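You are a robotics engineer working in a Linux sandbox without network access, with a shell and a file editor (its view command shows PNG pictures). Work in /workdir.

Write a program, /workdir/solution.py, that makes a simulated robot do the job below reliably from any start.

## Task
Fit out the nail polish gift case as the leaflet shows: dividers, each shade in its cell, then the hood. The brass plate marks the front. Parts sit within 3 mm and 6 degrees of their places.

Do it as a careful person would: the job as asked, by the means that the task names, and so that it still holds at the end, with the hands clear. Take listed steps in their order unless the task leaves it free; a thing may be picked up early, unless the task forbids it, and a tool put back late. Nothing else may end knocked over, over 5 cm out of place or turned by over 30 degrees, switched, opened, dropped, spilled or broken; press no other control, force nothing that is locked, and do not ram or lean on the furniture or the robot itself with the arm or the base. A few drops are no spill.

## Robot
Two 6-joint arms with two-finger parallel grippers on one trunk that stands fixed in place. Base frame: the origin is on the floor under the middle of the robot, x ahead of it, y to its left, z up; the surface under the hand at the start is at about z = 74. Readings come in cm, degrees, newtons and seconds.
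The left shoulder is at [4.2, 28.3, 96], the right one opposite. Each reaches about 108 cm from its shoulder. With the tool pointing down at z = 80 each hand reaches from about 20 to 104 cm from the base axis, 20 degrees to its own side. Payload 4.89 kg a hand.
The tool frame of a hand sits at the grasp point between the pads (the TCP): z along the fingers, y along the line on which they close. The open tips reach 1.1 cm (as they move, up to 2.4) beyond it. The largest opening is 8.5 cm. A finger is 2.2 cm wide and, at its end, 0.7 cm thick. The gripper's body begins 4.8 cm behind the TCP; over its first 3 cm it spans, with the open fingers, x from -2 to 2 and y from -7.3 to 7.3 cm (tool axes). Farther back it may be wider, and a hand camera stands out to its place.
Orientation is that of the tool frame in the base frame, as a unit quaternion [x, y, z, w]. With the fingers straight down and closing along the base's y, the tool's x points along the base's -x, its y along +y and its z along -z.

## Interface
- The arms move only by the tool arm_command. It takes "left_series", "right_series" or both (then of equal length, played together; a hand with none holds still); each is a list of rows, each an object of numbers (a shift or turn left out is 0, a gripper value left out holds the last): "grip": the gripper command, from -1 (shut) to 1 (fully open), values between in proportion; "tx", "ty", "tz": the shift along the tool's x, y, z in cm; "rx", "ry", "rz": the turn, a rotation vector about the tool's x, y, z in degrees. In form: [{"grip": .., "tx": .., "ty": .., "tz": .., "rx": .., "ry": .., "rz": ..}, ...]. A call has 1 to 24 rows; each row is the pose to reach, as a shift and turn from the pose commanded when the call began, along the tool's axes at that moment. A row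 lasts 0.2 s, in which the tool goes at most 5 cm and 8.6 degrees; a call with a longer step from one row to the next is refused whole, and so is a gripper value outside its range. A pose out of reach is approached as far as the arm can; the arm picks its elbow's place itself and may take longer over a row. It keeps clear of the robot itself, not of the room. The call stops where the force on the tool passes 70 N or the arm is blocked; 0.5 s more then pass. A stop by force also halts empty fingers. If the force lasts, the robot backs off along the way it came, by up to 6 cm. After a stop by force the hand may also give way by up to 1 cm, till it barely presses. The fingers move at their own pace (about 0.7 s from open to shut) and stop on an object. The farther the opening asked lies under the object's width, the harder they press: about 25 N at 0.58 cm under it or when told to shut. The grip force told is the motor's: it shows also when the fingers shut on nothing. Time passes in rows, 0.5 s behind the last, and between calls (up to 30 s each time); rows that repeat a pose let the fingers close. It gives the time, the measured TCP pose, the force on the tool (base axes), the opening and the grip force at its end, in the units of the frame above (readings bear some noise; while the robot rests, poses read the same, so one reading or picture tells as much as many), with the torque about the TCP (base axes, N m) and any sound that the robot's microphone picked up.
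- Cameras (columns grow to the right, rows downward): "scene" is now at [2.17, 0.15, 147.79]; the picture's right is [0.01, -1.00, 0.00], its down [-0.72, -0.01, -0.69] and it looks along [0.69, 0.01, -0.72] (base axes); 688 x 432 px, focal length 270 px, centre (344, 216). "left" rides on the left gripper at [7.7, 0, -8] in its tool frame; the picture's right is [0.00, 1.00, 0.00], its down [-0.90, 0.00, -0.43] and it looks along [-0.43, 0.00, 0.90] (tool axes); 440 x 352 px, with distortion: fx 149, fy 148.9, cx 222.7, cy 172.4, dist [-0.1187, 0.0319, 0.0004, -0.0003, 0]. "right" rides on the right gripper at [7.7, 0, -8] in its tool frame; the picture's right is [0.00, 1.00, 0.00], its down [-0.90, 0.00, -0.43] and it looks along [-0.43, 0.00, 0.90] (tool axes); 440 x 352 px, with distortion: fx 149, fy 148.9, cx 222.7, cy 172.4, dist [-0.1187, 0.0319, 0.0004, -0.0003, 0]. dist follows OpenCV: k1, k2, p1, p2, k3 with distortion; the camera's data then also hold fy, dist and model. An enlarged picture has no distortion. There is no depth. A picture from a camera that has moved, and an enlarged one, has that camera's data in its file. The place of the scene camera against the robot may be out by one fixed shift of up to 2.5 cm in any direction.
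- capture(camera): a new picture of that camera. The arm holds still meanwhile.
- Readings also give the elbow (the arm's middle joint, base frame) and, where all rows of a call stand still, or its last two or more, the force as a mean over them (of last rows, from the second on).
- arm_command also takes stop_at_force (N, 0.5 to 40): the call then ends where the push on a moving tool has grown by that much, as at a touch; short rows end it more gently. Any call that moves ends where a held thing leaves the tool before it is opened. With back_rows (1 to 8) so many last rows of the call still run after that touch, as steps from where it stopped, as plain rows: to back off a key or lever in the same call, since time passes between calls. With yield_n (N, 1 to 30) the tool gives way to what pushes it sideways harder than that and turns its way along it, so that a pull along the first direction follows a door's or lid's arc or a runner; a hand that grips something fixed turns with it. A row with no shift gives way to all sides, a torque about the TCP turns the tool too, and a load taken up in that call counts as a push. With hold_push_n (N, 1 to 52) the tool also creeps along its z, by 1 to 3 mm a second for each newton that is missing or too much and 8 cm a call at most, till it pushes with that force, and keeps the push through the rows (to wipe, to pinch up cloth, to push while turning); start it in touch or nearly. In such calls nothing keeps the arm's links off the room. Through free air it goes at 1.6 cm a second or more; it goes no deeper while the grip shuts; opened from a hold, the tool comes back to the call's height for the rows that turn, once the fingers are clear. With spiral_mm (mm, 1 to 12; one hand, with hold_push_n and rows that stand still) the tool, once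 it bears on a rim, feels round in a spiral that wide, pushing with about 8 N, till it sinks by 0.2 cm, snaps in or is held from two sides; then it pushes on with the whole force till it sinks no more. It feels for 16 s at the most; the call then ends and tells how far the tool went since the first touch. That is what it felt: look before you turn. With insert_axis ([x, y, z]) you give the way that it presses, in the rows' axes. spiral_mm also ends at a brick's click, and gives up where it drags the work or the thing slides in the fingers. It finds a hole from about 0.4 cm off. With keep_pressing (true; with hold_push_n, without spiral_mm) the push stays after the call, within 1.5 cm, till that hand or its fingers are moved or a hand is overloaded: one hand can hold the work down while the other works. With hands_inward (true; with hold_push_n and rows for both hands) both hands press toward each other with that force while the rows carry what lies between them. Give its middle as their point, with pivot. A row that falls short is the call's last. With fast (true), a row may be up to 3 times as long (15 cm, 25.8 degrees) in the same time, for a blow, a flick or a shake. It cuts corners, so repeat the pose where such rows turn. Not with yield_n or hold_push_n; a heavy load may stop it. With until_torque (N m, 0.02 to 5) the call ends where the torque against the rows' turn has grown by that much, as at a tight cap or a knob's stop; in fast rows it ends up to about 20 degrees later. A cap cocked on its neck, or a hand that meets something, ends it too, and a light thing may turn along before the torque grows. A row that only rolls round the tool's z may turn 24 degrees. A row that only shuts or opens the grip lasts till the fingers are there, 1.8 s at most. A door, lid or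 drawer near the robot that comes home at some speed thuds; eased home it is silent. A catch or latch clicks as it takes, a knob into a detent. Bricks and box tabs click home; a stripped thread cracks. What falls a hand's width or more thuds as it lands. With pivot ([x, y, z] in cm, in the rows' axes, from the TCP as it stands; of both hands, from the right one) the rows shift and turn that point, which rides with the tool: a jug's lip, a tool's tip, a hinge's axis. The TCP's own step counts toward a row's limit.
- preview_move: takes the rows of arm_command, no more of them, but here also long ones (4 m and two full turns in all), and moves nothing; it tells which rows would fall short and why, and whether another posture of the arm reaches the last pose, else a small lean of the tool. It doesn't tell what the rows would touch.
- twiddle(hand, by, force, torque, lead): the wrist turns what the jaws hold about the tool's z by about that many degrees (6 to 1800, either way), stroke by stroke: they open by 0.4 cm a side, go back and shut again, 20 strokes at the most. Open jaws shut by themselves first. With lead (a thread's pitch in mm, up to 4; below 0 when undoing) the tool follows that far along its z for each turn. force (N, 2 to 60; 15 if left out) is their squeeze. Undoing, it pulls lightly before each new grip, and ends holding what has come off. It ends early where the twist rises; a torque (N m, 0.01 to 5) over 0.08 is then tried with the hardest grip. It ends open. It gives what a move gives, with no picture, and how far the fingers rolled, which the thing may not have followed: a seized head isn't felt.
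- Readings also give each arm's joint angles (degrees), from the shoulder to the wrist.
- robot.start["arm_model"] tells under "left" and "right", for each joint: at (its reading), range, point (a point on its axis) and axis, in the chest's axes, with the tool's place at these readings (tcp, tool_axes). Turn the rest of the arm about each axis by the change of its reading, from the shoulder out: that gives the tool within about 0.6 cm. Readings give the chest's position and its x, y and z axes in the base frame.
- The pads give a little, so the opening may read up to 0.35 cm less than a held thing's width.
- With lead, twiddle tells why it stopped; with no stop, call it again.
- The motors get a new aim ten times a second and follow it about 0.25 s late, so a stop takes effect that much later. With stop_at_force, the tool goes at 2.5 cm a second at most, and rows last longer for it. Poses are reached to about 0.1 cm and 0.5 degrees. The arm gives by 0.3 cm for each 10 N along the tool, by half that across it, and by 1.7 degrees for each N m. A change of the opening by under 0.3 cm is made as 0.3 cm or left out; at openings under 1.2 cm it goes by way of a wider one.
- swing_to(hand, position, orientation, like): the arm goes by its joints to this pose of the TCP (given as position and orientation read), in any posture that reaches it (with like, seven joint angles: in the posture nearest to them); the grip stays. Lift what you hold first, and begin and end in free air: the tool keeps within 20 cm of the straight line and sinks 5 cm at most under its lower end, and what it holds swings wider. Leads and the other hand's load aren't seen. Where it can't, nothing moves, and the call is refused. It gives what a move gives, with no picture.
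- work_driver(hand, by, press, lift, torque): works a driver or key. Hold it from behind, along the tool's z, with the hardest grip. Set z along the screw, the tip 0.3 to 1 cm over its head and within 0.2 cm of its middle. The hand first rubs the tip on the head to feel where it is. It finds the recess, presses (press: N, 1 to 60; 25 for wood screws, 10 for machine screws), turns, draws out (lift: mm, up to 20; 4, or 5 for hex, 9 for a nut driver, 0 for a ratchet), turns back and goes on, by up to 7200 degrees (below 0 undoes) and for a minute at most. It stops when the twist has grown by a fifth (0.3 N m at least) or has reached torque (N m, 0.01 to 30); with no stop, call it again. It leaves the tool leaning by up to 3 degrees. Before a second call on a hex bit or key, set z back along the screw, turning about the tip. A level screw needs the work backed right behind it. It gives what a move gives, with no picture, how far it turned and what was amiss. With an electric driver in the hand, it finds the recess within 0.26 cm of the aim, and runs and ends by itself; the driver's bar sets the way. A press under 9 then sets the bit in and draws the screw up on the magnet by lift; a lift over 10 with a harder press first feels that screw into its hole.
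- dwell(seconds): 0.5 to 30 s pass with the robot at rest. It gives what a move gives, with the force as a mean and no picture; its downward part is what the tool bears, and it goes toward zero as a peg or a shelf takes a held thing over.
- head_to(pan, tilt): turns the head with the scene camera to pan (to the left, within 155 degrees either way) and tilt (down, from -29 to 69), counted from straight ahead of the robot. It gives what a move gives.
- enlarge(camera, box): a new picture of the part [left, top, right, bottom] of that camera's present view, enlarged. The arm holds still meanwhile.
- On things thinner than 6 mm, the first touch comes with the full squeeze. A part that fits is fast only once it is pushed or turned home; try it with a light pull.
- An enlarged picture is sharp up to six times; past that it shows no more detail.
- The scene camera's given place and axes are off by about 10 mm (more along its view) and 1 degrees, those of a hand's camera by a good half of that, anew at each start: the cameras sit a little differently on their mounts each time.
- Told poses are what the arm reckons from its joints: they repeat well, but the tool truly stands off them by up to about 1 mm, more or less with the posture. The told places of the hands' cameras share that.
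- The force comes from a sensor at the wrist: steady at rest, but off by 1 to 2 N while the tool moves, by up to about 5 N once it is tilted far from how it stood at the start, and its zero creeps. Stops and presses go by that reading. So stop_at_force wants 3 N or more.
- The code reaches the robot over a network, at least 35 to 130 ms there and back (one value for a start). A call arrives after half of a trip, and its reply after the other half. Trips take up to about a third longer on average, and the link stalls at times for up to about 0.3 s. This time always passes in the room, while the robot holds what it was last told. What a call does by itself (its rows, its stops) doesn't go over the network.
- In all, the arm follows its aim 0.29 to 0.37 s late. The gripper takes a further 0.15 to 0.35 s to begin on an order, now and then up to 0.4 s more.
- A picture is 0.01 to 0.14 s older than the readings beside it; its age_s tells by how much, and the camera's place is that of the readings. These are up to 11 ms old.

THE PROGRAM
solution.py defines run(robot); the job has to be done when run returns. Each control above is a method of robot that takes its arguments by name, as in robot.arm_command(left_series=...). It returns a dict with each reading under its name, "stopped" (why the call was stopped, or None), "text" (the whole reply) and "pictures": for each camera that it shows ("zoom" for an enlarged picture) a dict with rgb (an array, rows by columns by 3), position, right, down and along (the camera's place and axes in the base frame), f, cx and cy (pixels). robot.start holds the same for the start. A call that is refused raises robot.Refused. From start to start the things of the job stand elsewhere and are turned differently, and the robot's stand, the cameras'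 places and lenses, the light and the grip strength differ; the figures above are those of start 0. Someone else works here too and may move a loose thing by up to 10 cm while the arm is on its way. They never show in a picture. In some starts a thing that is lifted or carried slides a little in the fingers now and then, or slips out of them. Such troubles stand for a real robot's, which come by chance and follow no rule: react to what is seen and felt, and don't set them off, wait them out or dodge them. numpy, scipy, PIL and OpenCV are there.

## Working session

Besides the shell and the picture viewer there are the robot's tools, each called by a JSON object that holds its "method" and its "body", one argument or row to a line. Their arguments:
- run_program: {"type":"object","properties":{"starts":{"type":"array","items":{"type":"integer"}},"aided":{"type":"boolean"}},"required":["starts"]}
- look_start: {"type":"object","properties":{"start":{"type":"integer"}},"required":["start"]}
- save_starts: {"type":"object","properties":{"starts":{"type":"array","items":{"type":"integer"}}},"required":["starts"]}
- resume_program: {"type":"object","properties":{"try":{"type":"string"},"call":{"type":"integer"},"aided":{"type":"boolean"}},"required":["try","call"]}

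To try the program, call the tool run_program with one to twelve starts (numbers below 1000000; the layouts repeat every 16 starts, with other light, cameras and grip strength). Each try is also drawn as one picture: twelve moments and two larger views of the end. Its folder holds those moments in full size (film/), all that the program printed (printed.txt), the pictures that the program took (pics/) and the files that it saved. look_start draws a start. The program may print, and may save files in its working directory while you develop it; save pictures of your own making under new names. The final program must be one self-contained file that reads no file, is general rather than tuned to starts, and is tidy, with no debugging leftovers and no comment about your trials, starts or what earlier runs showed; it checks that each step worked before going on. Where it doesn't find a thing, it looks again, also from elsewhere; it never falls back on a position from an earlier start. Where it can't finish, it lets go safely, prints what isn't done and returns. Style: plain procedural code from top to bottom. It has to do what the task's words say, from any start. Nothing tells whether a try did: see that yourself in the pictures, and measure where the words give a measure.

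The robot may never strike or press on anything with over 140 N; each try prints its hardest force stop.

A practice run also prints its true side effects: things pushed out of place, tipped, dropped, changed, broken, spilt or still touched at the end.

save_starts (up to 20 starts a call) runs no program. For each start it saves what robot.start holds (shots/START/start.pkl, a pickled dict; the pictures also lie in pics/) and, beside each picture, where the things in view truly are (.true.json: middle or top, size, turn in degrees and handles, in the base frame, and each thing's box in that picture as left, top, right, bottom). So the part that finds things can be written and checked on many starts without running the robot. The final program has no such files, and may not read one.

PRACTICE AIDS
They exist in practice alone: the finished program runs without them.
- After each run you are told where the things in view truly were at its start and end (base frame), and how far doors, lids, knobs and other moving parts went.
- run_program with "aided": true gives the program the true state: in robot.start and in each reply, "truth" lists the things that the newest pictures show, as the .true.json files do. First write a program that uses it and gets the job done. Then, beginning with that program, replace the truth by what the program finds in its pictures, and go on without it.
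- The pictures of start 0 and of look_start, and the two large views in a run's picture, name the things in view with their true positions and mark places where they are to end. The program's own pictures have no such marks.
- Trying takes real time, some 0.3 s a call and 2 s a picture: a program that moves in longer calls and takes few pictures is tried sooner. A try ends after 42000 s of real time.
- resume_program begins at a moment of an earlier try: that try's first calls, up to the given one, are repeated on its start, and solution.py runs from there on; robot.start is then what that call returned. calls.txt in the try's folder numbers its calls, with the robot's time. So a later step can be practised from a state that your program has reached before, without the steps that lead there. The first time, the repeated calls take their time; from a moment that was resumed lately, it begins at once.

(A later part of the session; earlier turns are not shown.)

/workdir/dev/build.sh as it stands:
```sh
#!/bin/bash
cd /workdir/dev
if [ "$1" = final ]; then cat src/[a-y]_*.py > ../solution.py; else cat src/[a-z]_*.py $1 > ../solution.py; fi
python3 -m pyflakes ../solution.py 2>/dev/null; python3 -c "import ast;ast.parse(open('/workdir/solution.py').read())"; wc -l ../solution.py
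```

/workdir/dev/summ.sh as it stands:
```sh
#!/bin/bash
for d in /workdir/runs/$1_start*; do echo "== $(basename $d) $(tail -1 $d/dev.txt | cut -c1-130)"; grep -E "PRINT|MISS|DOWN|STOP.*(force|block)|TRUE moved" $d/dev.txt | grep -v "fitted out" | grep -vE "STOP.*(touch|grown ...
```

{"method": "run_program", "body": {
  "starts": [76,77,78,79,80,81,82,83,84,85,86,87],
  "aided": true
}}

```text
start 76: the program ran to its end; ended at 742 s after 385 calls; force stops 0; side effects: none; picture: runs/040_start76/film.png
truly, at the start (base frame, cm): gift case middle [68.8, -13.0, 75.6], turned -42.0 degrees; pink divider middle [80.5, -32.0, 76.1], turned -90.0 degrees; pink divider middle [84.5, -32.0, 76.1], turned -90.0 degrees; cream divider middle [88.5, -32.0, 76.1], turned -90.0 degrees; cream divider middle [92.5, -32.0, 76.1], turned -90.0 degrees; red polish bottle middle [96.4, -9.1, 77.7], turned 115.0 degrees; orange polish bottle middle [80.2, 13.8, 77.7], turned -121.0 degrees; yellow polish bottle middle [96.9, -18.5, 77.7], turned -113.0 degrees; pink polish bottle middle [91.0, 9.5, 77.7], turned 158.0 degrees; white polish bottle middle [87.5, -3.4, 77.7], turned -24.0 degrees; green polish bottle middle [73.9, -28.5, 77.7], turned 25.0 degrees; purple polish bottle middle [103.6, 2.4, 77.7], turned 99.0 degrees; blue polish bottle middle [83.6, -21.5, 77.7], turned -102.0 degrees; teal polish bottle middle [85.3, 19.5, 77.7], turned -100.0 degrees; clear hood middle [85.7, -49.4, 78.4], turned -52.0 degrees
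truly, at the end (base frame, cm): gift case middle [68.7, -12.9, 75.6], turned -42.0 degrees; pink divider middle [67.5, -14.2, 76.1], turned -42.0 degrees; pink divider middle [69.9, -11.6, 76.1], turned -42.0 degrees; cream divider middle [70.1, -14.1, 76.1], turned -132.0 degrees; cream divider middle [67.4, -11.7, 76.1], turned -132.0 degrees; red polish bottle middle [68.5, -7.8, 78.3], turned 139.0 degrees; orange polish bottle middle [71.1, -10.3, 78.3], turned -133.0 degrees; yellow polish bottle middle [73.9, -12.7, 78.3], turned -132.0 degrees; pink polish bottle middle [66.0, -10.4, 78.3], turned 138.0 degrees; white polish bottle middle [68.8, -12.9, 78.3], turned -42.0 degrees; green polish bottle middle [71.5, -15.3, 78.3], turned 48.0 degrees; purple polish bottle middle [63.5, -13.2, 78.3], turned 137.0 degrees; blue polish bottle middle [66.3, -15.5, 78.3], turned -131.0 degrees; teal polish bottle middle [69.0, -18.0, 78.3], turned -132.0 degrees; clear hood middle [68.7, -12.9, 80.6], turned -42.0 degrees
The gift case is fitted out.

start 77: the program ran to its end; ended at 678 s after 362 calls; force stops 0; side effects: none; picture: runs/040_start77/film.png
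truly, at the start (base frame, cm): gift case middle [91.6, -10.1, 75.6], turned -12.0 degrees; pink divider middle [75.5, -27.0, 76.1], turned -90.0 degrees; pink divider middle [79.5, -27.0, 76.1], turned -90.0 degrees; cream divider middle [83.5, -27.0, 76.1], turned -90.0 degrees; cream divider middle [87.5, -27.0, 76.1], turned -90.0 degrees; red polish bottle middle [63.5, -11.6, 77.7], turned 28.0 degrees; orange polish bottle middle [86.2, 9.0, 77.7], turned 0.0 degrees; yellow polish bottle middle [91.6, 13.5, 77.7], turned -77.0 degrees; pink polish bottle middle [94.4, 3.3, 77.7], turned -169.0 degrees; white polish bottle middle [59.2, -0.8, 77.7], turned -32.0 degrees; green polish bottle middle [75.4, 10.7, 77.7], turned -24.0 degrees; purple polish bottle middle [77.9, -1.3, 77.7], turned -27.0 degrees; blue polish bottle middle [94.3, -21.7, 77.7], turned -97.0 degrees; teal polish bottle middle [73.9, -14.8, 77.7], turned 66.0 degrees; clear hood middle [68.3, -53.3, 78.4], turned 117.0 degrees
truly, at the end (base frame, cm): gift case middle [91.6, -10.1, 75.6], turned -12.0 degrees; pink divider middle [92.0, -8.2, 76.1], turned -12.0 degrees; pink divider middle [91.2, -11.8, 76.1], turned -12.0 degrees; cream divider middle [93.4, -10.4, 76.1], turned -102.0 degrees; cream divider middle [89.8, -9.7, 76.1], turned -102.0 degrees; red polish bottle middle [88.7, -5.7, 78.3], turned -13.0 degrees; orange polish bottle middle [92.3, -6.4, 78.3], turned -12.0 degrees; yellow polish bottle middle [95.9, -7.2, 78.3], turned -103.0 degrees; pink polish bottle middle [87.9, -9.3, 78.3], turned 168.0 degrees; white polish bottle middle [91.5, -10.1, 78.3], turned -12.0 degrees; green polish bottle middle [95.1, -10.8, 78.3], turned -12.0 degrees; purple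 polish bottle middle [87.3, -12.8, 78.3], turned -13.0 degrees; blue polish bottle middle [90.8, -13.5, 78.3], turned -103.0 degrees; teal polish bottle middle [94.3, -14.3, 78.3], turned 77.0 degrees; clear hood middle [91.6, -10.0, 80.6], turned 78.0 degrees
The gift case is fitted out.

start 78: the program ran to its end; ended at 675 s after 385 calls; force stops 0; side effects: none; picture: runs/040_start78/film.png
truly, at the start (base frame, cm): gift case middle [64.2, -6.3, 75.6], turned 29.0 degrees; pink divider middle [70.5, -27.0, 76.1], turned -90.0 degrees; pink divider middle [74.5, -27.0, 76.1], turned -90.0 degrees; cream divider middle [78.5, -27.0, 76.1], turned -90.0 degrees; cream divider middle [82.5, -27.0, 76.1], turned -90.0 degrees; red polish bottle middle [78.3, -12.4, 77.7], turned -153.0 degrees; orange polish bottle middle [69.8, 26.2, 77.7], turned -105.0 degrees; yellow polish bottle middle [78.8, 7.8, 77.7], turned -71.0 degrees; pink polish bottle middle [79.8, 1.0, 77.7], turned 41.0 degrees; white polish bottle middle [77.6, 14.5, 77.7], turned -27.0 degrees; green polish bottle middle [91.0, -3.7, 77.7], turned -76.0 degrees; purple polish bottle middle [89.1, -11.5, 77.7], turned 21.0 degrees; blue polish bottle middle [81.1, -6.0, 77.7], turned -69.0 degrees; teal polish bottle middle [53.4, 9.4, 77.7], turned 156.0 degrees; clear hood middle [72.4, -46.1, 78.4], turned -136.0 degrees
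truly, at the end (base frame, cm): gift case middle [64.2, -6.3, 75.6], turned 29.0 degrees; pink divider middle [63.4, -4.7, 76.1], turned 29.0 degrees; pink divider middle [65.1, -7.9, 76.1], turned -151.0 degrees; cream divider middle [62.6, -7.2, 76.1], turned -61.0 degrees; cream divider middle [65.8, -5.4, 76.1], turned -61.0 degrees; red polish bottle middle [59.2, -4.9, 78.3], turned -150.0 degrees; orange polish bottle middle [62.5, -3.2, 78.3], turned -61.0 degrees; yellow polish bottle middle [65.6, -1.3, 78.3], turned -61.0 degrees; pink polish bottle middle [61.1, -8.1, 78.3], turned 29.0 degrees; white polish bottle middle [64.2, -6.4, 78.3], turned -61.0 degrees; green polish bottle middle [67.4, -4.5, 78.3], turned -59.0 degrees; purple polish bottle middle [62.7, -11.2, 78.3], turned 29.0 degrees; blue polish bottle middle [65.9, -9.4, 78.3], turned -60.0 degrees; teal polish bottle middle [69.1, -7.7, 78.3], turned 121.0 degrees; clear hood middle [64.2, -6.3, 80.6], turned -151.0 degrees
The gift case is fitted out.

start 79: the program ran to its end; ended at 651 s after 357 calls; force stops 0; side effects: none; picture: runs/040_start79/film.png
truly, at the start (base frame, cm): gift case middle [72.3, 0.3, 75.6], turned -109.0 degrees; pink divider middle [70.5, -17.0, 76.1], turned -90.0 degrees; pink divider middle [74.5, -17.0, 76.1], turned -90.0 degrees; cream divider middle [78.5, -17.0, 76.1], turned -90.0 degrees; cream divider middle [82.5, -17.0, 76.1], turned -90.0 degrees; red polish bottle middle [89.6, 3.6, 77.7], turned 150.0 degrees; orange polish bottle middle [80.3, 11.8, 77.7], turned -81.0 degrees; yellow polish bottle middle [87.0, -11.4, 77.7], turned 137.0 degrees; pink polish bottle middle [57.7, 13.0, 77.7], turned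 -65.0 degrees; white polish bottle middle [84.4, 6.7, 77.7], turned 99.0 degrees; green polish bottle middle [69.5, 21.6, 77.7], turned -150.0 degrees; purple polish bottle middle [64.8, 15.4, 77.7], turned 99.0 degrees; blue polish bottle middle [57.7, -9.0, 77.7], turned -49.0 degrees; teal polish bottle middle [85.3, 19.8, 77.7], turned -30.0 degrees; clear hood middle [89.8, -37.9, 78.4], turned -163.0 degrees
truly, at the end (base frame, cm): gift case middle [72.4, 0.3, 75.6], turned -109.0 degrees; pink divider middle [74.1, -0.3, 76.1], turned -110.0 degrees; pink divider middle [70.7, 0.9, 76.1], turned -110.0 degrees; cream divider middle [73.0, 2.0, 76.1], turned -19.0 degrees; cream divider middle [71.7, -1.4, 76.1], turned -19.0 degrees; red polish bottle middle [77.0, 2.5, 78.3], turned 159.0 degrees; orange polish bottle middle [75.8, -0.9, 78.3], turned -110.0 degrees; yellow polish bottle middle [74.6, -4.3, 78.3], turned 160.0 degrees; pink polish bottle middle [73.6, 3.8, 78.3], turned -110.0 degrees; white polish bottle middle [72.4, 0.3, 78.3], turned 71.0 degrees; green polish bottle middle [71.1, -3.1, 78.3], turned -110.0 degrees; purple polish bottle middle [70.1, 5.0, 78.3], turned 70.0 degrees; blue polish bottle middle [68.9, 1.5, 78.3], turned -17.0 degrees; teal polish bottle middle [67.7, -1.9, 78.3], turned -19.0 degrees; clear hood middle [72.4, 0.3, 80.6], turned 161.0 degrees
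The gift case is fitted out.

start 80: the program ran to its end; ended at 746 s after 396 calls; force stops 0; side effects: none; picture: runs/040_start80/film.png
truly, at the start (base frame, cm): gift case middle [63.4, 1.9, 75.6], turned 87.0 degrees; pink divider middle [70.5, -17.0, 76.1], turned -90.0 degrees; pink divider middle [74.5, -17.0, 76.1], turned -90.0 degrees; cream divider middle [78.5, -17.0, 76.1], turned -90.0 degrees; cream divider middle [82.5, -17.0, 76.1], turned -90.0 degrees; red polish bottle middle [84.6, 29.0, 77.7], turned 91.0 degrees; orange polish bottle middle [84.8, -6.5, 77.7], turned 173.0 degrees; yellow polish bottle middle [55.5, -15.3, 77.7], turned -153.0 degrees; pink polish bottle middle [60.2, 28.7, 77.7], turned -23.0 degrees; white polish bottle middle [72.6, 38.8, 77.7], turned -17.0 degrees; green polish bottle middle [76.0, 7.2, 77.7], turned 124.0 degrees; purple polish bottle middle [92.2, 11.1, 77.7], turned -153.0 degrees; blue polish bottle middle [82.5, 21.2, 77.7], turned 107.0 degrees; teal polish bottle middle [63.7, 16.8, 77.7], turned 32.0 degrees; clear hood middle [81.4, -37.3, 78.4], turned -133.0 degrees
truly, at the end (base frame, cm): gift case middle [63.3, 1.9, 75.6], turned 88.0 degrees; pink divider middle [61.5, 1.9, 76.1], turned -92.0 degrees; pink divider middle [65.1, 1.8, 76.1], turned -92.0 degrees; cream divider middle [63.4, 3.7, 76.1], turned -2.0 degrees; cream divider middle [63.3, 0.1, 76.1], turned -2.0 degrees; red polish bottle middle [59.5, -1.7, 78.3], turned 89.0 degrees; orange polish bottle middle [59.6, 2.0, 78.3], turned 178.0 degrees; yellow polish bottle middle [59.8, 5.6, 78.3], turned 177.0 degrees; pink polish bottle middle [63.2, -1.8, 78.3], turned -3.0 degrees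; white polish bottle middle [63.3, 1.9, 78.3], turned -3.0 degrees; green polish bottle middle [63.3, 5.5, 78.3], turned 88.0 degrees; purple polish bottle middle [66.8, -2.0, 78.3], turned 179.0 degrees; blue polish bottle middle [66.8, 1.7, 78.3], turned 89.0 degrees; teal polish bottle middle [67.1, 5.3, 78.3], turned -2.0 degrees; clear hood middle [63.3, 1.8, 80.6], turned -92.0 degrees
left cream divider: the right hand was stopped: stopped in row 5 (right hand): the held thing left the tool; the commanded pose is now the measured one
hood: the right hand was stopped: stopped in row 7 (right hand): the held thing left the tool; the commanded pose is now the measured one
The gift case is fitted out.

start 81: the program ran to its end; ended at 725 s after 384 calls; force stops 0; side effects: none; picture: runs/040_start81/film.png
truly, at the start (base frame, cm): gift case middle [74.3, -0.2, 75.6], turned -94.0 degrees; pink divider middle [70.5, -17.0, 76.1], turned -90.0 degrees; pink divider middle [74.5, -17.0, 76.1], turned -90.0 degrees; cream divider middle [78.5, -17.0, 76.1], turned -90.0 degrees; cream divider middle [82.5, -17.0, 76.1], turned -90.0 degrees; red polish bottle middle [85.8, 7.5, 77.7], turned 175.0 degrees; orange polish bottle middle [91.1, -10.4, 77.7], turned 32.0 degrees; yellow polish bottle middle [61.7, -10.2, 77.7], turned 51.0 degrees; pink polish bottle middle [68.9, 16.8, 77.7], turned -3.0 degrees; white polish bottle middle [77.9, 23.3, 77.7], turned -97.0 degrees; green polish bottle middle [61.1, 21.2, 77.7], turned -117.0 degrees; purple polish bottle middle [81.7, 32.0, 77.7], turned 147.0 degrees; blue polish bottle middle [83.8, 38.4, 77.7], turned 26.0 degrees; teal polish bottle middle [74.7, 30.1, 77.7],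 turned -174.0 degrees; clear hood middle [62.3, -31.5, 78.4], turned -84.0 degrees
truly, at the end (base frame, cm): gift case middle [74.3, -0.2, 75.6], turned -93.0 degrees; pink divider middle [76.1, -0.3, 76.1], turned -93.0 degrees; pink divider middle [72.5, -0.1, 76.1], turned -93.0 degrees; cream divider middle [74.3, -2.0, 76.1], turned -3.0 degrees; cream divider middle [74.5, 1.6, 76.1], turned -3.0 degrees; red polish bottle middle [78.1, 3.2, 78.3], turned 177.0 degrees; orange polish bottle middle [77.9, -0.4, 78.3], turned -3.0 degrees; yellow polish bottle middle [77.7, -4.1, 78.3], turned 86.0 degrees; pink polish bottle middle [74.5, 3.5, 78.3], turned -4.0 degrees; white polish bottle middle [74.3, -0.2, 78.3], turned -93.0 degrees; green polish bottle middle [74.0, -3.8, 78.3], turned -94.0 degrees; purple polish bottle middle [71.0, 3.7, 78.3], turned 177.0 degrees; blue polish bottle middle [70.6, 0.0, 78.3], turned -2.0 degrees; teal polish bottle middle [70.5, -3.6, 78.3], turned 176.0 degrees; clear hood middle [74.3, -0.2, 80.6], turned -94.0 degrees
The gift case is fitted out.

start 82: the program ran to its end; ended at 898 s after 482 calls; force stops 0; side effects: none; picture: runs/040_start82/film.png
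truly, at the start (base frame, cm): gift case middle [75.7, -0.2, 75.6], turned 98.0 degrees; pink divider middle [75.5, -17.0, 76.1], turned -90.0 degrees; pink divider middle [79.5, -17.0, 76.1], turned -90.0 degrees; cream divider middle [83.5, -17.0, 76.1], turned -90.0 degrees; cream divider middle [87.5, -17.0, 76.1], turned -90.0 degrees; red polish bottle middle [74.8, 14.2, 77.7], turned 18.0 degrees; orange polish bottle middle [85.9, 19.1, 77.7], turned -4.0 degrees; yellow polish bottle middle [68.5, -21.3, 77.7], turned -100.0 degrees; pink polish bottle middle [90.3, -1.5, 77.7], turned 100.0 degrees; white polish bottle middle [89.9, 9.3, 77.7], turned -70.0 degrees; green polish bottle middle [61.9, 16.1, 77.7], turned -7.0 degrees; purple polish bottle middle [67.5, 32.3, 77.7], turned 11.0 degrees; blue polish bottle middle [76.7, 32.0, 77.7], turned -177.0 degrees; teal polish bottle middle [94.5, 25.2, 77.7], turned 84.0 degrees; clear hood middle [79.4, -33.7, 78.4], turned 156.0 degrees
truly, at the end (base frame, cm): gift case middle [75.7, -0.2, 75.6], turned 98.0 degrees; pink divider middle [73.9, -0.4, 76.1], turned -82.0 degrees; pink divider middle [77.6, 0.1, 76.1], turned 98.0 degrees; cream divider middle [75.5, 1.6, 76.1], turned -172.0 degrees; cream divider middle [76.0, -2.0, 76.1], turned 8.0 degrees; red polish bottle middle [72.6, -4.3, 78.3], turned 7.0 degrees; orange polish bottle middle [72.1, -0.7, 78.3], turned 8.0 degrees; yellow polish bottle middle [71.7, 3.0, 78.3], turned -83.0 degrees; pink polish bottle middle [76.2, -3.7, 78.3], turned 97.0 degrees; white polish bottle middle [75.8, -0.2, 78.3], turned -81.0 degrees; green polish bottle middle [75.3, 3.5, 78.3], turned 98.0 degrees; purple polish bottle middle [79.9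, -3.3, 78.3], turned 8.0 degrees; blue polish bottle middle [79.3, 0.2, 78.3], turned -172.0 degrees; teal polish bottle middle [79.0, 4.0, 78.3], turned 97.0 degrees; clear hood middle [75.8, -0.1, 80.6], turned -172.0 degrees
front pink divider: the right hand was stopped: stopped in row 9 (right hand): the held thing left the tool; the commanded pose is now the measured one
front pink divider: the left hand was stopped: stopped in row 5 (left hand): the held thing left the tool; the commanded pose is now the measured one
right cream divider: the right hand was stopped: stopped in row 5 (right hand): the held thing left the tool; the commanded pose is now the measured one
green polish: the left hand was stopped: stopped in row 7 (left hand): the held thing left the tool; the commanded pose is now the measured one
The gift case is fitted out.

start 83: the program ran to its end; ended at 735 s after 388 calls; force stops 0; side effects: none; picture: runs/040_start83/film.png
truly, at the start (base frame, cm): gift case middle [77.5, -15.5, 75.6], turned 172.0 degrees; pink divider middle [70.5, -32.0, 76.1], turned -90.0 degrees; pink divider middle [74.5, -32.0, 76.1], turned -90.0 degrees; cream divider middle [78.5, -32.0, 76.1], turned -90.0 degrees; cream divider middle [82.5, -32.0, 76.1], turned -90.0 degrees; red polish bottle middle [79.3, 0.8, 77.7], turned -103.0 degrees; orange polish bottle middle [67.9, 6.7, 77.7], turned 50.0 degrees; yellow polish bottle middle [74.7, 9.5, 77.7], turned 167.0 degrees; pink polish bottle middle [59.8, 7.0, 77.7], turned 144.0 degrees; white polish bottle middle [93.3, -23.8, 77.7], turned -118.0 degrees; green polish bottle middle [61.4, -12.8, 77.7], turned 150.0 degrees; purple polish bottle middle [67.6, 0.5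, 77.7], turned -17.0 degrees; blue polish bottle middle [83.2, 17.2, 77.7], turned -129.0 degrees; teal polish bottle middle [102.1, 4.6, 77.7], turned -72.0 degrees; clear hood middle [84.6, -51.1, 78.4], turned -66.0 degrees
truly, at the end (base frame, cm): gift case middle [77.3, -15.5, 75.6], turned 172.0 degrees; pink divider middle [77.6, -13.7, 76.1], turned -8.0 degrees; pink divider middle [77.1, -17.3, 76.1], turned -9.0 degrees; cream divider middle [75.5, -15.2, 76.1], turned -98.0 degrees; cream divider middle [79.1, -15.7, 76.1], turned -98.0 degrees; red polish bottle middle [80.3, -19.5, 78.3], turned -98.0 degrees; orange polish bottle middle [76.7, -19.0, 78.3], turned 82.0 degrees; yellow polish bottle middle [73.1, -18.6, 78.3], turned 171.0 degrees; pink polish bottle middle [80.9, -15.9, 78.3], turned 172.0 degrees; white polish bottle middle [77.2, -15.5, 78.3], turned -98.0 degrees; green polish bottle middle [73.7, -14.9, 78.3], turned 172.0 degrees; purple polish bottle middle [81.4, -12.3, 78.3], turned -10.0 degrees; blue polish bottle middle [77.7, -12.0, 78.3], turned -98.0 degrees; teal polish bottle middle [74.2, -11.3, 78.3], turned -98.0 degrees; clear hood middle [77.4, -15.4, 80.6], turned -98.0 degrees
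hood: the right hand was stopped: stopped in row 7 (right hand): the held thing left the tool; the commanded pose is now the measured one
The gift case is fitted out.

start 84: the program ran to its end; ended at 721 s after 384 calls; force stops 0; side effects: none; picture: runs/040_start84/film.png
truly, at the start (base frame, cm): gift case middle [78.7, -4.0, 75.6], turned 77.0 degrees; pink divider middle [75.5, -22.0, 76.1], turned -90.0 degrees; pink divider middle [79.5, -22.0, 76.1], turned -90.0 degrees; cream divider middle [83.5, -22.0, 76.1], turned -90.0 degrees; cream divider middle [87.5, -22.0, 76.1], turned -90.0 degrees; red polish bottle middle [58.7, 2.9, 77.7], turned -15.0 degrees; orange polish bottle middle [97.5, -10.3, 77.7], turned 140.0 degrees; yellow polish bottle middle [55.6, -12.1, 77.7], turned -161.0 degrees; pink polish bottle middle [95.4, 23.8, 77.7], turned 58.0 degrees; white polish bottle middle [82.7, 10.9, 77.7], turned -50.0 degrees; green polish bottle middle [73.5, 9.9, 77.7], turned -138.0 degrees; purple polish bottle middle [80.1, 30.8, 77.7], turned 35.0 degrees; blue polish bottle middle [94.1, -25.1, 77.7], turned 15.0 degrees; teal polish bottle middle [80.0, 23.9, 77.7], turned -54.0 degrees; clear hood middle [74.7, -43.0, 78.4], turned 139.0 degrees
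truly, at the end (base frame, cm): gift case middle [78.7, -4.0, 75.6], turned 77.0 degrees; pink divider middle [77.0, -3.6, 76.1], turned -103.0 degrees; pink divider middle [80.5, -4.4, 76.1], turned -103.0 degrees; cream divider middle [79.2, -2.2, 76.1], turned -13.0 degrees; cream divider middle [78.4, -5.8, 76.1], turned -13.0 degrees; red polish bottle middle [74.4, -6.7, 78.3], turned -13.0 degrees; orange polish bottle middle [75.2, -3.1, 78.3], turned 165.0 degrees; yellow polish bottle middle [76.0, 0.4, 78.3], turned 167.0 degrees; pink polish bottle middle [77.9, -7.5, 78.3], turned -13.0 degrees; white polish bottle middle [78.7, -4.0, 78.3], turned -13.0 degrees; green polish bottle middle [79.6, -0.4, 78.3], turned -100.0 degrees; purple polish bottle middle [81.5, -8.3, 78.3], turned 77.0 degrees; blue polish bottle middle [82.3, -4.6, 78.3], turned -13.0 degrees; teal polish bottle middle [83.0, -1.2, 78.3], turned -13.0 degrees; clear hood middle [78.8, -3.9, 80.6], turned 167.0 degrees
front pink divider: the right hand was stopped: stopped in row 5 (right hand): the held thing left the tool; the commanded pose is now the measured one
The gift case is fitted out.

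start 85: the program ran to its end; ended at 701 s after 371 calls; force stops 0; side effects: none; picture: runs/040_start85/film.png
truly, at the start (base frame, cm): gift case middle [70.2, -13.5, 75.6], turned 168.0 degrees; pink divider middle [80.5, -32.0, 76.1], turned -90.0 degrees; pink divider middle [84.5, -32.0, 76.1], turned -90.0 degrees; cream divider middle [88.5, -32.0, 76.1], turned -90.0 degrees; cream divider middle [92.5, -32.0, 76.1], turned -90.0 degrees; red polish bottle middle [94.7, 8.5, 77.7], turned -3.0 degrees; orange polish bottle middle [77.9, 19.4, 77.7], turned -155.0 degrees; yellow polish bottle middle [98.1, 2.3, 77.7], turned -120.0 degrees; pink polish bottle middle [91.1, -7.7, 77.7], turned 71.0 degrees; white polish bottle middle [86.9, 2.0, 77.7], turned 4.0 degrees; green polish bottle middle [82.5, -9.2, 77.7], turned 178.0 degrees; purple polish bottle middle [92.9, -14.9, 77.7], turned 157.0 degrees; blue polish bottle middle [87.2, 16.3, 77.7], turned -119.0 degrees; teal polish bottle middle [93.1, 16.8, 77.7], turned 150.0 degrees; clear hood middle [66.6, -38.5, 78.4], turned -161.0 degrees
truly, at the end (base frame, cm): gift case middle [70.1, -13.5, 75.6], turned 168.0 degrees; pink divider middle [69.7, -15.3, 76.1], turned -12.0 degrees; pink divider middle [70.5, -11.7, 76.1], turned -12.0 degrees; cream divider middle [68.4, -13.1, 76.1], turned -102.0 degrees; cream divider middle [71.9, -13.8, 76.1], turned -102.0 degrees; red polish bottle middle [72.8, -17.7, 78.3], turned -12.0 degrees; orange polish bottle middle [69.4, -17.1, 78.3], turned 171.0 degrees; yellow polish bottle middle [65.8, -16.3, 78.3], turned -102.0 degrees; pink polish bottle middle [73.7, -14.3, 78.3], turned 78.0 degrees; white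 polish bottle middle [70.1, -13.6, 78.3], turned -12.0 degrees; green polish bottle middle [66.6, -12.7, 78.3], turned 170.0 degrees; purple polish bottle middle [74.5, -10.7, 78.3], turned 168.0 degrees; blue polish bottle middle [70.9, -10.0, 78.3], turned -102.0 degrees; teal polish bottle middle [67.2, -9.2, 78.3], turned 77.0 degrees; clear hood middle [70.1, -13.5, 80.6], turned 168.0 degrees
The gift case is fitted out.

start 86: the program ran to its end; ended at 682 s after 375 calls; force stops 0; side effects: none; picture: runs/040_start86/film.png
truly, at the start (base frame, cm): gift case middle [83.6, -8.5, 75.6], turned -11.0 degrees; pink divider middle [80.5, -27.0, 76.1], turned -90.0 degrees; pink divider middle [84.5, -27.0, 76.1], turned -90.0 degrees; cream divider middle [88.5, -27.0, 76.1], turned -90.0 degrees; cream divider middle [92.5, -27.0, 76.1], turned -90.0 degrees; red polish bottle middle [58.8, 12.0, 77.7], turned 121.0 degrees; orange polish bottle middle [71.5, 17.9, 77.7], turned 77.0 degrees; yellow polish bottle middle [74.0, -26.5, 77.7], turned -138.0 degrees; pink polish bottle middle [65.2, 5.8, 77.7], turned 115.0 degrees; white polish bottle middle [90.9, 15.9, 77.7], turned -58.0 degrees; green polish bottle middle [97.4, 11.3, 77.7], turned 14.0 degrees; purple polish bottle middle [99.6, -8.6, 77.7], turned -1.0 degrees; blue polish bottle middle [69.6, -8.3, 77.7], turned -161.0 degrees; teal polish bottle middle [82.7, 4.2, 77.7], turned -2.0 degrees; clear hood middle [78.5, -51.8, 78.4], turned 140.0 degrees
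truly, at the end (base frame, cm): gift case middle [83.8, -8.6, 75.6], turned -11.0 degrees; pink divider middle [83.4, -10.3, 76.1], turned -10.0 degrees; pink divider middle [84.1, -6.8, 76.1], turned -11.0 degrees; cream divider middle [85.6, -8.9, 76.1], turned -101.0 degrees; cream divider middle [82.0, -8.2, 76.1], turned -101.0 degrees; red polish bottle middle [80.9, -4.4, 78.3], turned 168.0 degrees; orange polish bottle middle [84.5, -5.1, 78.3], turned 79.0 degrees; yellow polish bottle middle [88.0, -5.7, 78.3], turned 170.0 degrees; pink polish bottle middle [80.2, -7.9, 78.3], turned 79.0 degrees; white polish bottle middle [83.8, -8.6, 78.3], turned -101.0 degrees; green polish bottle middle [87.4, -9.3, 78.3], turned -12.0 degrees; purple polish bottle middle [79.5, -11.5, 78.3], turned -11.0 degrees; blue polish bottle middle [83.1, -12.2, 78.3], turned 170.0 degrees; teal polish bottle middle [86.6, -12.8, 78.3], turned -7.0 degrees; clear hood middle [83.7, -8.5, 80.6], turned 169.0 degrees
right cream divider: the right hand was stopped: stopped in row 5 (right hand): the held thing left the tool; the commanded pose is now the measured one
The gift case is fitted out.

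start 87: the program ran to its end; ended at 722 s after 388 calls; force stops 0; side effects: none; picture: runs/040_start87/film.png
truly, at the start (base frame, cm): gift case middle [68.8, -5.7, 75.6], turned 119.0 degrees; pink divider middle [80.5, -22.0, 76.1], turned -90.0 degrees; pink divider middle [84.5, -22.0, 76.1], turned -90.0 degrees; cream divider middle [88.5, -22.0, 76.1], turned -90.0 degrees; cream divider middle [92.5, -22.0, 76.1], turned -90.0 degrees; red polish bottle middle [101.8, 8.7, 77.7], turned 84.0 degrees; orange polish bottle middle [74.5, 24.1, 77.7], turned 66.0 degrees; yellow polish bottle middle [91.2, 12.7, 77.7], turned -157.0 degrees; pink polish bottle middle [81.2, 20.0, 77.7], turned 20.0 degrees; white polish bottle middle [94.9, 24.0, 77.7], turned 125.0 degrees; green polish bottle middle [92.2, -6.0, 77.7], turned 92.0 degrees; purple polish bottle middle [85.5, 31.2, 77.7], turned -146.0 degrees; blue polish bottle middle [89.1, 2.0, 77.7], turned 32.0 degrees; teal polish bottle middle [98.3, -4.9, 77.7], turned -90.0 degrees; clear hood middle [94.5, -38.1, 78.4], turned 109.0 degrees
truly, at the end (base frame, cm): gift case middle [68.8, -5.7, 75.6], turned 119.0 degrees; pink divider middle [67.2, -6.5, 76.1], turned -61.0 degrees; pink divider middle [70.4, -4.8, 76.1], turned -61.0 degrees; cream divider middle [68.0, -4.1, 76.1], turned -151.0 degrees; cream divider middle [69.7, -7.3, 76.1], turned 29.0 degrees; red polish bottle middle [67.4, -10.6, 78.3], turned 120.0 degrees; orange polish bottle middle [65.6, -7.5, 78.3], turned 29.0 degrees; yellow polish bottle middle [63.9, -4.3, 78.3], turned -151.0 degrees; pink polish bottle middle [70.6, -8.9, 78.3], turned 29.0 degrees; white polish bottle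 middle [68.8, -5.7, 78.3], turned 119.0 degrees; green polish bottle middle [67.1, -2.4, 78.3], turned 121.0 degrees; purple polish bottle middle [73.9, -7.2, 78.3], turned -150.0 degrees; blue polish bottle middle [72.0, -3.9, 78.3], turned 30.0 degrees; teal polish bottle middle [70.2, -0.7, 78.3], turned -61.0 degrees; clear hood middle [68.8, -5.7, 80.6], turned 119.0 degrees
white polish: the left hand was stopped: stopped in row 7 (left hand): the held thing left the tool; the commanded pose is now the measured one
The gift case is fitted out.
```

```bash
cd /workdir/dev; cp -r src src_040; ./summ.sh 040 8 | grep -v "held thing left" | cut -c1-150; ./build.sh final; md5sum ../solution.py
```

```text
== 040_start76 [384 t742] SCORE (0.12, 1, 'orange polish') (0.12, 1, 'orange polish') []
== 040_start77 [361 t677] SCORE (0.18, 1, 'blue polish') (0.1, 1, 'yellow polish') []
== 040_start78 [384 t674] SCORE (0.12, 1, 'blue polish') (0.04, 2, 'green polish') []
== 040_start79 [356 t650] SCORE (0.13, 1, 'green polish') (0.08, 2, 'red polish') []
== 040_start80 [395 t746] SCORE (0.17, 1, 'blue polish') (0.08, 1, 'yellow polish') []
[241 t454] PRINT straightened green polish 4.600718185339417
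== 040_start81 [383 t725] SCORE (0.17, 0, 'purple polish') (0.09, 1, 'yellow polish') []
[353 t667] PRINT straightened purple polish -4.328410376869669
== 040_start82 [481 t898] SCORE (0.21, 1, 'teal polish') (0.16, 1, 'yellow polish') []
[111 t222] DOWN front pink divider [56.   -5.   74.07] yaw -0.00 tilt 0.00
[307 t581] DOWN green polish [62.   -8.   74.07] yaw 90.00 tilt 0.00
[368 t692] DOWN pink polish [62.   -8.   74.07] yaw -0.00 tilt 0.00
== 040_start83 [387 t735] SCORE (0.17, 0, 'red polish') (0.1, 2, 'purple polish') []
[274 t510] PRINT straightened pink polish -4.12510829369463
== 040_start84 [383 t721] SCORE (0.23, 0, 'blue polish') (0.1, 3, 'green polish') []
== 040_start85 [370 t701] SCORE (0.17, 0, 'red polish') (0.07, 3, 'orange polish') []
[189 t364] DOWN red polish [59.    1.   74.06] yaw -0.00 tilt 0.00
== 040_start86 [374 t682] SCORE (0.14, 0, 'hood') (0.12, 4, 'teal polish') []
== 040_start87 [387 t722] SCORE (0.16, 1, 'purple polish') (0.13, 2, 'green polish') []
2077 ../solution.py
c44181523bb746d576afbb6652239588  ../solution.py
```

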